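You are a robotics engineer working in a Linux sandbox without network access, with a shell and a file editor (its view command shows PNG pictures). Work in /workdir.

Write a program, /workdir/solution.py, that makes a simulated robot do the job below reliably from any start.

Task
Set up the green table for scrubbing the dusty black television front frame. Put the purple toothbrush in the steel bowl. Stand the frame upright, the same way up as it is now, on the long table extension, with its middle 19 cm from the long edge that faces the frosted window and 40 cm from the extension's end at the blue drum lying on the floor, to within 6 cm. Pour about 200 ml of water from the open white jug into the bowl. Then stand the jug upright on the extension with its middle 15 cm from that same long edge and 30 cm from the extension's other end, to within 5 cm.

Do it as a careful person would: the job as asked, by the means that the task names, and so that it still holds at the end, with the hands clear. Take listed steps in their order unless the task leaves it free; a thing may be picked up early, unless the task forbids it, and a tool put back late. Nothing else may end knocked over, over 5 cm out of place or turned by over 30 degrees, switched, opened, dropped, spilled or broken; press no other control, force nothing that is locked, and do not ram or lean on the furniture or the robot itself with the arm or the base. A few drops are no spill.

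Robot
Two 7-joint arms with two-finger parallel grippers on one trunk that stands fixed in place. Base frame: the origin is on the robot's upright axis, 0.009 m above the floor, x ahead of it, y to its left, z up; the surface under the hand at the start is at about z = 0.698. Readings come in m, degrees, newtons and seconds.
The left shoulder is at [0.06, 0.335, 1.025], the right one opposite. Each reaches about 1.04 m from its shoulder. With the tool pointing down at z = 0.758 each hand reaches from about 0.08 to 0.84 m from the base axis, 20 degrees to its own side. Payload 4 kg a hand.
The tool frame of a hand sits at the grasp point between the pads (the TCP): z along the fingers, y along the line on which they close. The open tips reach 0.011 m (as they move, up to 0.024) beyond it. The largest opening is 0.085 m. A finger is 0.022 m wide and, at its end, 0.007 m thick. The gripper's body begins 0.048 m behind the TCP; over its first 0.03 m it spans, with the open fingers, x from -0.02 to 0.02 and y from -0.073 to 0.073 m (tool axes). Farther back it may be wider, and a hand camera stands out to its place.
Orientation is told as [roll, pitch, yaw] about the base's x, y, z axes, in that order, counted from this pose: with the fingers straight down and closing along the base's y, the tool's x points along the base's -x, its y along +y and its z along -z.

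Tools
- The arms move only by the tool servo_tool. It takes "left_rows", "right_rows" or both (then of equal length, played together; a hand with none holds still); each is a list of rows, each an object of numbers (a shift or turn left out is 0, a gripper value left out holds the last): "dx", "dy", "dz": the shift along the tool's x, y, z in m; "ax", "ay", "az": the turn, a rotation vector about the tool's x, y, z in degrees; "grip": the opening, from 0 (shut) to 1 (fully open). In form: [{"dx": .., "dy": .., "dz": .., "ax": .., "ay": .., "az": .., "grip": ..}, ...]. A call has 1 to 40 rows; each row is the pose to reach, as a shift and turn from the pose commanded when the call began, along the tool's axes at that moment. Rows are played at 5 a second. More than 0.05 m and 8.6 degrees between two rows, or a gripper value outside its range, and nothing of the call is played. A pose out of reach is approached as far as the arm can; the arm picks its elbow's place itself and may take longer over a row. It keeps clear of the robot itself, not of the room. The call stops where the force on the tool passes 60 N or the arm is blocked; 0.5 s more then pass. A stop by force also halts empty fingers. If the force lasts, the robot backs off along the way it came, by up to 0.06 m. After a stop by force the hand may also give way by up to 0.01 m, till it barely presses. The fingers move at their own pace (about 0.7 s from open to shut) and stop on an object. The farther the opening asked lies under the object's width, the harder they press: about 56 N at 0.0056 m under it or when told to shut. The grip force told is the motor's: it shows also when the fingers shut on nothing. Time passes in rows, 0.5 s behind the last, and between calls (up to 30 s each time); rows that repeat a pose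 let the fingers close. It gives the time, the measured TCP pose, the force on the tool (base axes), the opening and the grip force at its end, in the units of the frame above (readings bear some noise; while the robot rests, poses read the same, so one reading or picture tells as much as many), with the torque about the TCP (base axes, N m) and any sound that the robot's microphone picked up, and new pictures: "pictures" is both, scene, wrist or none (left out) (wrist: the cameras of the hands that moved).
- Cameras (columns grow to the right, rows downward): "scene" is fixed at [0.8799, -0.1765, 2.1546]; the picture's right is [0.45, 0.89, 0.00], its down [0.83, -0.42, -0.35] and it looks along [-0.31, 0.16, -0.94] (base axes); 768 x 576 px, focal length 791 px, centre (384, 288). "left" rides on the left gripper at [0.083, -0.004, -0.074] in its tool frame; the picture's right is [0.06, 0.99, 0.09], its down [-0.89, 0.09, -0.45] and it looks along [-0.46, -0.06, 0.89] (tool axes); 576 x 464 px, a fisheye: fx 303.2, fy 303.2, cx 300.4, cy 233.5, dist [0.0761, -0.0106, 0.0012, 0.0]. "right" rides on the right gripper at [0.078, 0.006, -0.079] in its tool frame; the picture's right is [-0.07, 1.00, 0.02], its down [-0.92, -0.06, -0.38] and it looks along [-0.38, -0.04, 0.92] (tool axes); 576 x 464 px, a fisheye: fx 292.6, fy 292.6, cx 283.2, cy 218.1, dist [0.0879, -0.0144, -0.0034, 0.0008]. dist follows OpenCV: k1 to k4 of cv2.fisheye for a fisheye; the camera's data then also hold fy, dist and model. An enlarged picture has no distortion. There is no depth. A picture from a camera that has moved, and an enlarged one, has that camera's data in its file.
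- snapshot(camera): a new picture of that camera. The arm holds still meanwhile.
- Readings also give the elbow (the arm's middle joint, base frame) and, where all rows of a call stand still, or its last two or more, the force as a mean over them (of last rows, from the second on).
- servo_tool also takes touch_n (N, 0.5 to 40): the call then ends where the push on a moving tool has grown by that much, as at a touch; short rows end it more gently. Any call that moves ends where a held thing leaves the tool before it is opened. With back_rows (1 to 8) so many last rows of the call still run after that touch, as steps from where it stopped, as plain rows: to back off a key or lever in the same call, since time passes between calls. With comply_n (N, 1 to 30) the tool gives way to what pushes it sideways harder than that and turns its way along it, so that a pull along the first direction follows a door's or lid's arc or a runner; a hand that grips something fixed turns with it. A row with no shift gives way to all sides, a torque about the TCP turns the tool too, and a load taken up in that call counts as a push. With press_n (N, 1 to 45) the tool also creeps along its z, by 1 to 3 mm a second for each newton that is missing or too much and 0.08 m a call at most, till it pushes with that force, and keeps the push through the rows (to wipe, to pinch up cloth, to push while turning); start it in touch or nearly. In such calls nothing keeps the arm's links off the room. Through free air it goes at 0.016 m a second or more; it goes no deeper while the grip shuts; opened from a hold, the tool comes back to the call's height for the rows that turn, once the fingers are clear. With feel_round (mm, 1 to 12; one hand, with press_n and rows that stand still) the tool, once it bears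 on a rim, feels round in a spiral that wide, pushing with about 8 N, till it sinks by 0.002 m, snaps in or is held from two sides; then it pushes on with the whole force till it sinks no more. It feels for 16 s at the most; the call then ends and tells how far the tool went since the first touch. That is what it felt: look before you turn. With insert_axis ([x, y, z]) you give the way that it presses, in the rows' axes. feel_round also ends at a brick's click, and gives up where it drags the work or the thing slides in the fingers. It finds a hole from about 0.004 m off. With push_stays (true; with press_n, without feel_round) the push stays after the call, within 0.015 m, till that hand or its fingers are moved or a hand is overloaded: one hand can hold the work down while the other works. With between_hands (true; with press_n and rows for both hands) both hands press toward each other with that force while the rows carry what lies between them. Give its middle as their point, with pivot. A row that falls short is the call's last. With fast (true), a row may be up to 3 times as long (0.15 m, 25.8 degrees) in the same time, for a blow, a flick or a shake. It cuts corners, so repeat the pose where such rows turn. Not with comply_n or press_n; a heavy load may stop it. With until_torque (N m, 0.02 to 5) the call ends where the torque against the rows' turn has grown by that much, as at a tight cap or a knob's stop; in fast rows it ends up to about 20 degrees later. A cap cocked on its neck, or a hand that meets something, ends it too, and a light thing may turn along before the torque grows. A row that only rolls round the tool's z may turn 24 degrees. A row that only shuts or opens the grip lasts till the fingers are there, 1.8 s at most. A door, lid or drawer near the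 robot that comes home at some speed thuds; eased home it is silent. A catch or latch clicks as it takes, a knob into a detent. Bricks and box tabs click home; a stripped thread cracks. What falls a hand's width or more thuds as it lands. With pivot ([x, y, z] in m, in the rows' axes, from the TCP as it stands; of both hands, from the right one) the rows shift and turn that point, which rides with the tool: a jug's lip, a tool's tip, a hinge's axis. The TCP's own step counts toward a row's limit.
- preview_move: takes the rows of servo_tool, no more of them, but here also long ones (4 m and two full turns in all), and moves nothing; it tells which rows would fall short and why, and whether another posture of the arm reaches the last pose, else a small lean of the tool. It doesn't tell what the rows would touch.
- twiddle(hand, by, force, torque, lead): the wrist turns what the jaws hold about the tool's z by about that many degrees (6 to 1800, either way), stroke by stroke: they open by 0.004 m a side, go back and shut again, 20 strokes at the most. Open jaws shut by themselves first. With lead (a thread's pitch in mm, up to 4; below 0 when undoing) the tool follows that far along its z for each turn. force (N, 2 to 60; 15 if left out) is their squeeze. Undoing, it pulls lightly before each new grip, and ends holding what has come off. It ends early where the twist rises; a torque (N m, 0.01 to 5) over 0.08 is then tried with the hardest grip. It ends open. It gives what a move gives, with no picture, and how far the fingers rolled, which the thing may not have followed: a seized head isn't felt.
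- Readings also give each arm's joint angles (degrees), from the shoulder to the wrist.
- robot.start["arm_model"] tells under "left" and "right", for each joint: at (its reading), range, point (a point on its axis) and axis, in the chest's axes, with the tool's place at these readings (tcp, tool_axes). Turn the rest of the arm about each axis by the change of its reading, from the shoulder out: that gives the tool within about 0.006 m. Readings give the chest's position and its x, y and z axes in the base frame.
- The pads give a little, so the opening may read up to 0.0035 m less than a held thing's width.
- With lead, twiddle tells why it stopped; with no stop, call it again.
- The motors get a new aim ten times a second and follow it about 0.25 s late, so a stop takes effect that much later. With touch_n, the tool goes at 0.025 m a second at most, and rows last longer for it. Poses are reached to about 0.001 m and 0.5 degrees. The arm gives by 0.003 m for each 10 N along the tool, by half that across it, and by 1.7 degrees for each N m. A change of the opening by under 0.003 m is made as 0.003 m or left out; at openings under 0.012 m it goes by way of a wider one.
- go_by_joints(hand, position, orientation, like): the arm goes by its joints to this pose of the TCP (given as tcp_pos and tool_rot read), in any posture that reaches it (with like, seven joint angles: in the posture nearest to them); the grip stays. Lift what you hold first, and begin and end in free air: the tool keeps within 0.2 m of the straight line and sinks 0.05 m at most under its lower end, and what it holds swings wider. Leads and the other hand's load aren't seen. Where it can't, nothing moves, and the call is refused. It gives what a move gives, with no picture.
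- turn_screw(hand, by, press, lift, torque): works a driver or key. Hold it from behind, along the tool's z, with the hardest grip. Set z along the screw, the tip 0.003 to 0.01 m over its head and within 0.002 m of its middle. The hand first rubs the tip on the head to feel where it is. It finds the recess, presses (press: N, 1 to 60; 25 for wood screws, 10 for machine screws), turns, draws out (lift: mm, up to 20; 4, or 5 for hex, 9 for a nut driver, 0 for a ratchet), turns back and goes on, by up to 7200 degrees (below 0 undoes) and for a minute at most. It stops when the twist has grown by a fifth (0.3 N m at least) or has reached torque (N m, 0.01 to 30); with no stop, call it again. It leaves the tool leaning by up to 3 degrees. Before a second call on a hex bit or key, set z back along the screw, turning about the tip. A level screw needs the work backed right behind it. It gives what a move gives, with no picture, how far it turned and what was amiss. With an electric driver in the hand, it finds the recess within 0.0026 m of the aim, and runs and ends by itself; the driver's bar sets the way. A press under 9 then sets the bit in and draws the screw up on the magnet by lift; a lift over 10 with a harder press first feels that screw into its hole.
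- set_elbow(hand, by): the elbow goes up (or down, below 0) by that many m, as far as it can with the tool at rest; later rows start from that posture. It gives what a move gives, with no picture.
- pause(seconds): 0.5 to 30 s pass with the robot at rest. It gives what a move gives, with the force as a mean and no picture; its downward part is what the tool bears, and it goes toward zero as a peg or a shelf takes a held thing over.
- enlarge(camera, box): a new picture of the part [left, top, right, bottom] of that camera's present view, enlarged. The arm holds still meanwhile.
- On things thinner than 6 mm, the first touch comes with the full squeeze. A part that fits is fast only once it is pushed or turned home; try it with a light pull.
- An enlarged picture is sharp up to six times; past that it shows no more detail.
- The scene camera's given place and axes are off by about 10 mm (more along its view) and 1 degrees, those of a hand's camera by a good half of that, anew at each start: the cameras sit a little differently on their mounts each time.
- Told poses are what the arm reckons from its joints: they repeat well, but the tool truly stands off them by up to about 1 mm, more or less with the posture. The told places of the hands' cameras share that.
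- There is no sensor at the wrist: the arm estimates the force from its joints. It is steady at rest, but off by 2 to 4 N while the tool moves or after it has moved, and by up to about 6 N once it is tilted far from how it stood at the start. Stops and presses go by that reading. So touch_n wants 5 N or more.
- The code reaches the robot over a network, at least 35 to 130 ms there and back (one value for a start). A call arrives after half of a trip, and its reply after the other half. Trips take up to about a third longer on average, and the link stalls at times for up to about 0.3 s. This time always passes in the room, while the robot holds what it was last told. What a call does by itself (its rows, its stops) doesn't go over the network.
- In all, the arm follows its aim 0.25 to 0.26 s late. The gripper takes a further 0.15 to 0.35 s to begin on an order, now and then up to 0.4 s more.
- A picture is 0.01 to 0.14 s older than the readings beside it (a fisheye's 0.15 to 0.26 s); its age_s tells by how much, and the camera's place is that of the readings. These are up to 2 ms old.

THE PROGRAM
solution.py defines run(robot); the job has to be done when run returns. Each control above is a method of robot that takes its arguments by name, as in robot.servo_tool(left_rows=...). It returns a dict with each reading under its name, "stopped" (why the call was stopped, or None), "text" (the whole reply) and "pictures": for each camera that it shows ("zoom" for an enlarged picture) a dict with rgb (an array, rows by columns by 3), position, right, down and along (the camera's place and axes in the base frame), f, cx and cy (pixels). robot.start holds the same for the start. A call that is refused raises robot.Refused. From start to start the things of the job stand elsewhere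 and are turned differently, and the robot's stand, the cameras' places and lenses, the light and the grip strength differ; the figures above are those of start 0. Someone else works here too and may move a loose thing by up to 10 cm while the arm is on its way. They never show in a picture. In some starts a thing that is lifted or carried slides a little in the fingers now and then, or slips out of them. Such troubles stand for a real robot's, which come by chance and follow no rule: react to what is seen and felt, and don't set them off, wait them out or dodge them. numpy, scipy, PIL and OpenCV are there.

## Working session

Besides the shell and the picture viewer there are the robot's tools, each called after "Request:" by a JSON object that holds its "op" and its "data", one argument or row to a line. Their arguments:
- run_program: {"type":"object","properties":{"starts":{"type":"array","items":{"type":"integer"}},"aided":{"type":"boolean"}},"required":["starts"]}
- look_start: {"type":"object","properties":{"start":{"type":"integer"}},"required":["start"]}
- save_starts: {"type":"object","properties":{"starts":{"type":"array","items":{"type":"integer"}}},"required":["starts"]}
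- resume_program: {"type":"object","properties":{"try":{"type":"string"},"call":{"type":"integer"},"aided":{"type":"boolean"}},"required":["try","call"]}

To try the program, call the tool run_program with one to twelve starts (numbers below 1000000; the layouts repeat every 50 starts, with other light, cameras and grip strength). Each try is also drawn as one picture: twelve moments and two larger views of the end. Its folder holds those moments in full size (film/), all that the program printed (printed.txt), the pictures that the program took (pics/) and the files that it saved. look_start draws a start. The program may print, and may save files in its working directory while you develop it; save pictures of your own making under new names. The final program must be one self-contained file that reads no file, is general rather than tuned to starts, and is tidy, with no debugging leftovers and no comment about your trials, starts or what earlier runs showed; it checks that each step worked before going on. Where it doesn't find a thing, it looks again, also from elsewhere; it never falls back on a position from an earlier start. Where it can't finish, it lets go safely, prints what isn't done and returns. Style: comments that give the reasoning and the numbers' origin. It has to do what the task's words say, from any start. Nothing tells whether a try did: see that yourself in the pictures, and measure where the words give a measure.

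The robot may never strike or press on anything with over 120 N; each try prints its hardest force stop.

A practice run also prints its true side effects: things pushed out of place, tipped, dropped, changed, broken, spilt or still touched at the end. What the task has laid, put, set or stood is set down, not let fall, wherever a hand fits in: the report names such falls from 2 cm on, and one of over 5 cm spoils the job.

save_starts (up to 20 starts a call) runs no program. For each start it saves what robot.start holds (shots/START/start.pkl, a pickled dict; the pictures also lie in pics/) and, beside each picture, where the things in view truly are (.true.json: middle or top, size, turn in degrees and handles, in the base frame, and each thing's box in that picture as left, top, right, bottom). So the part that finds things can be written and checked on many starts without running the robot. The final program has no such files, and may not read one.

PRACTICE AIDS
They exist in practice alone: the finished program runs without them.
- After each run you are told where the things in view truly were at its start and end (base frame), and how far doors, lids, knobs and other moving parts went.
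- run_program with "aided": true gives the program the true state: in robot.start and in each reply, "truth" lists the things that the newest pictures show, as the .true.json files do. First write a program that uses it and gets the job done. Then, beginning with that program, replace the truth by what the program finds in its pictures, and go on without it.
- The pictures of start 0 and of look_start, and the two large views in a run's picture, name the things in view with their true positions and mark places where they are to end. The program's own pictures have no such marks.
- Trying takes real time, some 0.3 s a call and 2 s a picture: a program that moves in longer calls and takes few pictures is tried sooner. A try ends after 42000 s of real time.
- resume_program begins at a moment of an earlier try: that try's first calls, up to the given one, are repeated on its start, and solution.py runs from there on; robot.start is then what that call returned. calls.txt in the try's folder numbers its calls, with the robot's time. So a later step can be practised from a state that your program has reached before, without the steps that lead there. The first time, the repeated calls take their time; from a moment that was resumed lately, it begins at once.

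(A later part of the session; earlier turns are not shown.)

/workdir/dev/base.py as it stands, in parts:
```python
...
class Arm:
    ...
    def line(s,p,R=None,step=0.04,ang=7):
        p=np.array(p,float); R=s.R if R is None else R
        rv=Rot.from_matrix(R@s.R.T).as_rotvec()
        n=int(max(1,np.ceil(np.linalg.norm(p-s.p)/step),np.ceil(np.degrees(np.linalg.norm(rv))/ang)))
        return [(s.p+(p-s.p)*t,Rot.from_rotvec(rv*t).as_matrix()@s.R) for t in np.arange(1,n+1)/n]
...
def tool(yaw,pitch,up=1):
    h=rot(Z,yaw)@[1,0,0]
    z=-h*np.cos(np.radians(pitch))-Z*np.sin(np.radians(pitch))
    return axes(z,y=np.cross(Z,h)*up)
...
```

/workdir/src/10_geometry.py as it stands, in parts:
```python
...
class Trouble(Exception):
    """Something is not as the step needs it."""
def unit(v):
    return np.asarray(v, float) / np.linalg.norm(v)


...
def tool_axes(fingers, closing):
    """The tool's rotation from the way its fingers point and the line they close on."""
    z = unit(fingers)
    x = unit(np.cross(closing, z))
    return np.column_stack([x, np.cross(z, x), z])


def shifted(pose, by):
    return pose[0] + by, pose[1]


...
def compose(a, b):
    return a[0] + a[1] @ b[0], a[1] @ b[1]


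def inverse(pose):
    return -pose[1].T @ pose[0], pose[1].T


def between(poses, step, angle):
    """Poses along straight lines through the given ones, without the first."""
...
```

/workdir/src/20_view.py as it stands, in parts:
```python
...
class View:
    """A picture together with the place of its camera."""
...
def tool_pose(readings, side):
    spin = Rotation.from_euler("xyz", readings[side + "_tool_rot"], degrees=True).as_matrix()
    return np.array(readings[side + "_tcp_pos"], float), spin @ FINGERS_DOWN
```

View /tmp/a.png

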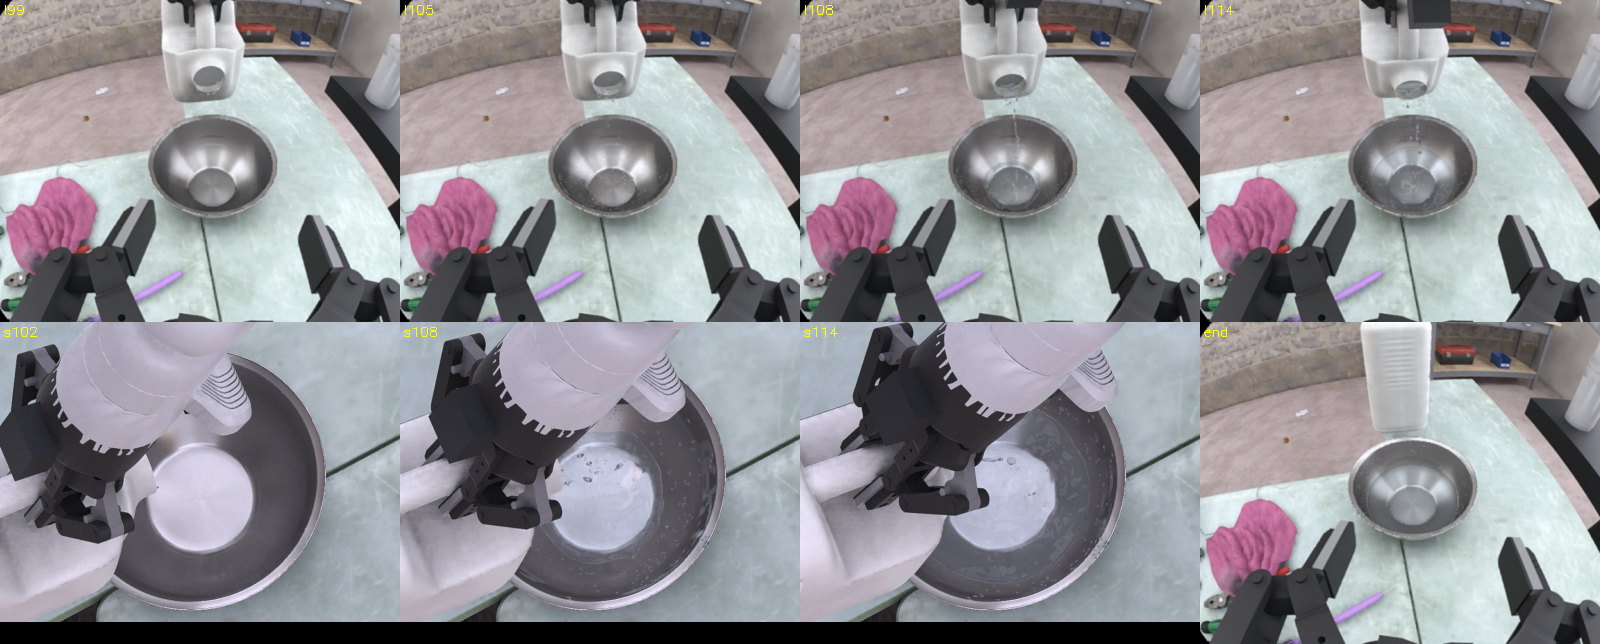

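```bash
cd /workdir && cat > src/50_arm.py <<'E'


# --------------------------------------------------------------------------------------
# The arms
# --------------------------------------------------------------------------------------

FULL_OPENING = 0.085
# Postures with the elbow up and the hand half a metre over the table: ahead, and swung aside.
AHEAD = np.array([0.0, 19, 0, 55, 0, 106, 0])
ASIDE = np.array([-40.0, 15, 0, 57, 0, 103, 0])


class Chain:
    """An arm's kinematics from the told model. All methods take many postures at once."""

    def __init__(self, start, side):
        model = start["arm_model"][side]
        chest = np.array(start["chest position"]), np.array(start["chest axes"]).T
        self.reference = np.array(model["at"])
        self.low, self.high = np.array(model["range"]).T
        self.points = np.array(model["point"]) @ chest[1].T + chest[0]
        self.axes = np.array([unit(chest[1] @ axis) for axis in model["axis"]])
        self.crosses = np.cross(np.eye(3), self.axes[:, None])
        tcp, axes = compose(chest, (np.array(model["tcp"]), np.array(model["tool_axes"]).T))
        self.tool = tcp, tool_axes(axes[:, 2], axes[:, 1])

    def forward(self, postures):
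        """The tool's places and rotations, and a point on and the way of each joint's axis."""
        angles = np.radians(postures - self.reference).T[..., None, None]
        spin, shift = np.tile(np.eye(3), (len(postures), 1, 1)), 0
        points, axes = [], []
        for angle, point, axis, cross in zip(angles, self.points, self.axes, self.crosses):
            points.append(spin @ point + shift)
            axes.append(spin @ axis)
            spin = spin @ (np.eye(3) + np.sin(angle) * cross + (1 - np.cos(angle)) * (cross @ cross))
            shift = points[-1] - spin @ point
        return spin @ self.tool[0] + shift, spin @ self.tool[1], np.stack(points, 1), np.stack(axes, 1)

    def solve(self, postures, pose, steps):
        """Reach the pose with the least joint motion, as the servo does; drop what can't."""
        for step in range(steps + 1):
            if not len(postures):
                return postures, np.zeros(0, bool)
            tcp, spin, points, axes = self.forward(postures)
            off = Rotation.from_matrix(pose[1] @ spin.transpose(0, 2, 1)).as_rotvec()
            miss = np.hstack([pose[0] - tcp, 0.3 * off])  # 0.3 m: from the wrist to the TCP
            if step == steps:
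                return postures, np.linalg.norm(miss, axis=1) < 0.001
            rates = np.concatenate([np.cross(axes, tcp[:, None] - points), 0.3 * axes], 2)
            square = rates.transpose(0, 2, 1) @ rates + 1e-4 * np.eye(6)
            change = np.degrees(rates @ np.linalg.solve(square, miss[..., None]))[..., 0]
            change /= np.maximum(1, np.abs(change).max(1, keepdims=True) / 30)
            postures = np.clip(postures + change, self.low, self.high)

    def postures_for(self, pose):
        """A spread of the postures that reach the pose."""
        seeds = np.random.default_rng(0).uniform([-110, 10, -110, 30, -170, -110, -170],
                                                 [110, 100, 110, 130, 170, 110, 170], (60, 7))
        postures, reached = self.solve(seeds, pose, 16)
        return postures[reached]

    def margin(self, postures):
        """Degrees to the nearest joint limit, or to where the servo's choice gets erratic:
        a straight elbow, and shoulder or wrist axes in line."""
        limits = np.minimum(postures - self.low, self.high - postures).min(1)
        return np.min([limits, postures[:, 3] - 15, *(5 + abs(postures[:, [1, 5]])).T], 0)

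    def balls(self, postures, opening):
        """Centres and radii of balls that cover the arm; the last four are the fingers."""
        tcp, spin, joints, _ = self.forward(postures)
        shoulder, elbow, wrist = (joints[:, [i]] for i in (1, 3, 5))
        shares = np.linspace(0.2, 1, 5)[:, None]
        hand = [(0, 0, z, 0.05) for z in (-0.25, -0.2, -0.15)]
        hand += [(0, 0, -0.105, 0.043), (0.085, 0, -0.097, 0.03)]  # the palm and the camera
        for y, z, radius in ((0.042 + 0.12 * opening, -0.068, 0.022),
                             (opening / 2 + 0.018, -0.032, 0.016), (opening / 2 + 0.002, 0.005, 0.012)):
            hand += [(0, y, z, radius), (0, -y, z, radius)]
        hand = np.array(hand)
        centres = np.concatenate([shoulder + shares * (elbow - shoulder), elbow + shares * (wrist - elbow),
                                  tcp[:, None] + hand[:, :3] @ spin.transpose(0, 2, 1)], 1)
        return centres, np.r_[np.full(10, 0.065), hand[:, 3]]


class Arm:
    """Moves one arm and keeps the readings, which both arms share, up to date."""

    def __init__(self, robot, side, readings):
        self.robot, self.side, self.readings = robot, side, readings
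        self.chain = Chain(robot.start, side)
        camera = View(robot.start["pictures"][side], side, robot.start)
        self.tool_from_camera = compose(inverse(camera.told), camera.carrier)

    def read(self, name):
        return np.array(self.readings[f"{self.side}_{name}"], float)

    @property
    def pose(self):
        return tool_pose(self.readings, self.side)

    @property
    def posture(self):
        return self.read("joint angles")

    @property
    def opening(self):
        return float(self.read("gripper_width"))

    def balls(self):
        centres, radii = self.chain.balls(self.posture[None], self.opening)
        return centres[0], radii

    def looking(self, eye, target, up):
        """The tool's pose that puts the camera at the eye and aims it at the target."""
        along = unit(target - eye)
        place, axes = compose((eye, tool_axes(along, -np.asarray(up))), self.tool_from_camera)
        return place, tool_axes(axes[:, 2], axes[:, 1])

    def call(self, control, **arguments):
        try:
            reply = getattr(self.robot, control)(**arguments)
        except self.robot.Refused as refusal:
            raise Trouble(f"the {self.side} arm's move was refused: {refusal}") from None
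        self.readings.update(reply)
        return reply["stopped"]

    def play(self, poses, **options):
        """One servo call through the poses; tells why it stopped, if it did.

        Rows count from the measured pose, so the sag under a load is made up for.
        """
        rows = []
        for pose in poses:
            shift, spin = compose(inverse(self.pose), pose)
            values = np.r_[shift, Rotation.from_matrix(spin).as_rotvec(degrees=True)]
            rows.append(dict(zip(("dx", "dy", "dz", "ax", "ay", "az"), values.tolist())))
        return self.call("servo_tool", **{self.side + "_rows": rows}, **options)

    def move(self, *poses, step=0.035, angle=6.0, **options):
        """Go along straight lines through the poses; any stop on the way is trouble."""
        rows = between([self.pose, *poses], step, angle)
        per_call = min(40, int(170 / angle))  # a rotation vector tells less than half a turn
        for first in range(0, len(rows), per_call):
            stopped = self.play(rows[first:first + per_call], **options)
            if stopped:
                raise Trouble(f"the {self.side} arm stopped: {stopped}")
        if np.linalg.norm(self.pose[0] - rows[-1][0]) > 0.01:
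            raise Trouble(f"the {self.side} arm fell short")

    def feel_down(self, depth):
        """Sink until something bears the hand, and tell whether it did.

        7 N is over the force's error in motion. A stop takes 0.25 s: 2 mm more at this pace.
        """
        return bool(self.play(between([self.pose, shifted(self.pose, -depth * Z)], 0.0016, 1), touch_n=7))

    def grip(self, opening):
        row = {"grip": float(np.clip(opening / FULL_OPENING, 0, 1))}
        self.call("servo_tool", **{self.side + "_rows": [row] * 3})

    def swing(self, posture):
        """Go by the joints to the posture, in hops too short for the robot to pick a way."""
        hops = int(np.ceil(np.abs(posture - self.posture).max() / 45))
        for hop in np.linspace(self.posture, posture, hops + 1)[1:]:
            tcp, spin = (a[0] for a in self.chain.forward(hop[None])[:2])
            angles = Rotation.from_matrix(spin @ FINGERS_DOWN).as_euler("xyz", degrees=True)
            stopped = self.call("go_by_joints", hand=self.side, position=tcp.tolist(),
                                orientation=angles.tolist(), like=hop.tolist())
            if stopped:
                raise Trouble(f"the {self.side} arm stopped: {stopped}")
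E
python3 -c "import scipy,numpy,sys;print(scipy.__version__,numpy.__version__,sys.version)"; cat runs/007_start0/printed.txt | cut -c1-260 | tail -25
```

```text
1.16.1 2.3.5 3.13.15 (main, Aug  5 2026, 12:25:43) [GCC 15.3.0]
t=7.5 p=[0.5004 0.3501 1.1996] r=[  0.3   0.1 179.8] F=[-0.5  0.2 -0.1] M=[-0.13 -0.06  0.02] w=0.0853 gf=0.1 q=[ -0.2  19.1   4.8  54.9  -1.9 106.    4.4]
t=10.6 p=[0.5125 0.1731 1.1079] r=[  -1.1   57.9 -166.2] F=[2.2 1.7 0.5] M=[-0.29  0.61 -0.18] w=0.0853 gf=0.1 q=[  31.1    5.9  -18.8  117.3   73.7   54.8 -109.4]
t=12.8 p=[0.6813 0.239  0.9335] r=[-151.2   81.2   44.8] F=[ 0.4  0.4 -0.9] M=[0.01 0.25 0.11] w=0.0853 gf=0.0 q=[  24.3   64.8   -4.9  117.2  138.2  102.  -173.7]
t=17.4 p=[0.738  0.2607 1.0969] r=[   2.6   35.7 -163.2] F=[ 0.9 -0.9 -0.4] M=[-0.05  0.29  0.2 ] w=0.0853 gf=0.1 q=[-13.   36.4 -49.2  68.5  54.3  61.8 -55.8]
short ['left hand out of reach, approached as far as the arm can: row 7 (row 7: joint 4 at its end (1 is at the shoulder); short by 0.032 m and 7.0 degrees)']
t=20.2 p=[0.7592 0.0815 1.0654] r=[  -7.4   58.4 -136.2] F=[0.7 0.8 2.5] M=[-0.38  0.52  0.06] w=0.0853 gf=0.1 q=[ 40.1  73.2 -14.3   2.6  74.2 100.  -74.8]
t=23.6 p=[0.7267 0.2325 1.0056] r=[ 59.1  90.  -79.8] F=[2.5 0.3 3.3] M=[-0.33  0.72  0.38] w=0.0853 gf=0.0 q=[  33.4   55.6   -2.1   89.3  102.8   83.1 -145.5]
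t=27.5 p=[0.7874 0.2856 1.0059] r=[   6.1   89.9 -132.9] F=[-0.4  0.9  0.6] M=[-0.08  0.47 -0.12] w=0.0853 gf=0.1 q=[  26.8   57.4    0.5   83.5  107.5   75.6 -143.3]
t=30.3 p=[0.7873 0.2856 1.0058] r=[   6.5   89.9 -132.6] F=[-0.8  1.5  0.3] M=[-0.06  0.41 -0.19] w=0.0 gf=31.5 q=[  26.8   57.4    0.5   83.6  107.5   75.6 -143.3]
{'name': 'television front frame', 'centre': [0.737, 0.269, 0.865], 'size': [0.434, 0.161, 0.323], 'yaw': -69.0, 'tilt': 4, 'foot_top_z': [0.698, 1.032]}
t=33.5 p=[0.7872 0.2857 1.0352] r=[  -3.    89.7 -142.1] F=[ 1.2  2.6 -4.8] M=[ 0.1   0.27 -0.08] w=0.0 gf=31.7 q=[  26.7   54.2    0.3   83.7  106.7   74.7 -140.2]
{'name': 'television front frame', 'centre': [0.746, 0.275, 0.888], 'size': [0.434, 0.161, 0.323], 'yaw': -69.0, 'tilt': 1, 'foot_top_z': [0.723, 1.054]}
t=38.3 p=[0.5    0.1925 1.0353] r=[  -6.3   89.7 -164.4] F=[ 4.5  1.3 -5.2] M=[0.11 0.29 0.06] w=0.0 gf=31.2 q=[  50.    40.3  -11.7  135.    99.8   96.2 -173.5]
{'name': 'television front frame', 'centre': [0.454, 0.195, 0.89], 'size': [0.434, 0.161, 0.323], 'yaw': -88.0, 'tilt': 2, 'foot_top_z': [0.724, 1.056]}
t=40.7 p=[0.5002 0.1924 1.0067] r=[  40.3   90.  -117.6] F=[ 2.3 -0.7 -0.4] M=[0.04 0.26 0.29] w=0.0 gf=31.8 q=[  32.8   52.8  -35.8  134.2  102.5  117.3 -175.2]
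{'name': 'television front frame', 'centre': [0.467, 0.159, 0.86], 'size': [0.434, 0.161, 0.323], 'yaw': -89.0, 'tilt': 0, 'foot_top_z': [0.698, 1.022]}
short ['left hand out of reach, approached as far as the arm can: row 2 (row 2: joint 6, 7 at its end (1 is at the shoulder); short by 0.009 m and 0.0 degrees)']
t=44.0 p=[0.494  0.1883 1.0073] r=[  -3.9   90.  -161.7] F=[3.4 2.6 0.1] M=[ 0.03  0.45 -0.22] w=0.0853 gf=0.1 q=[  33.9   52.8  -36.3  134.   100.9  117.7 -175.6]
```

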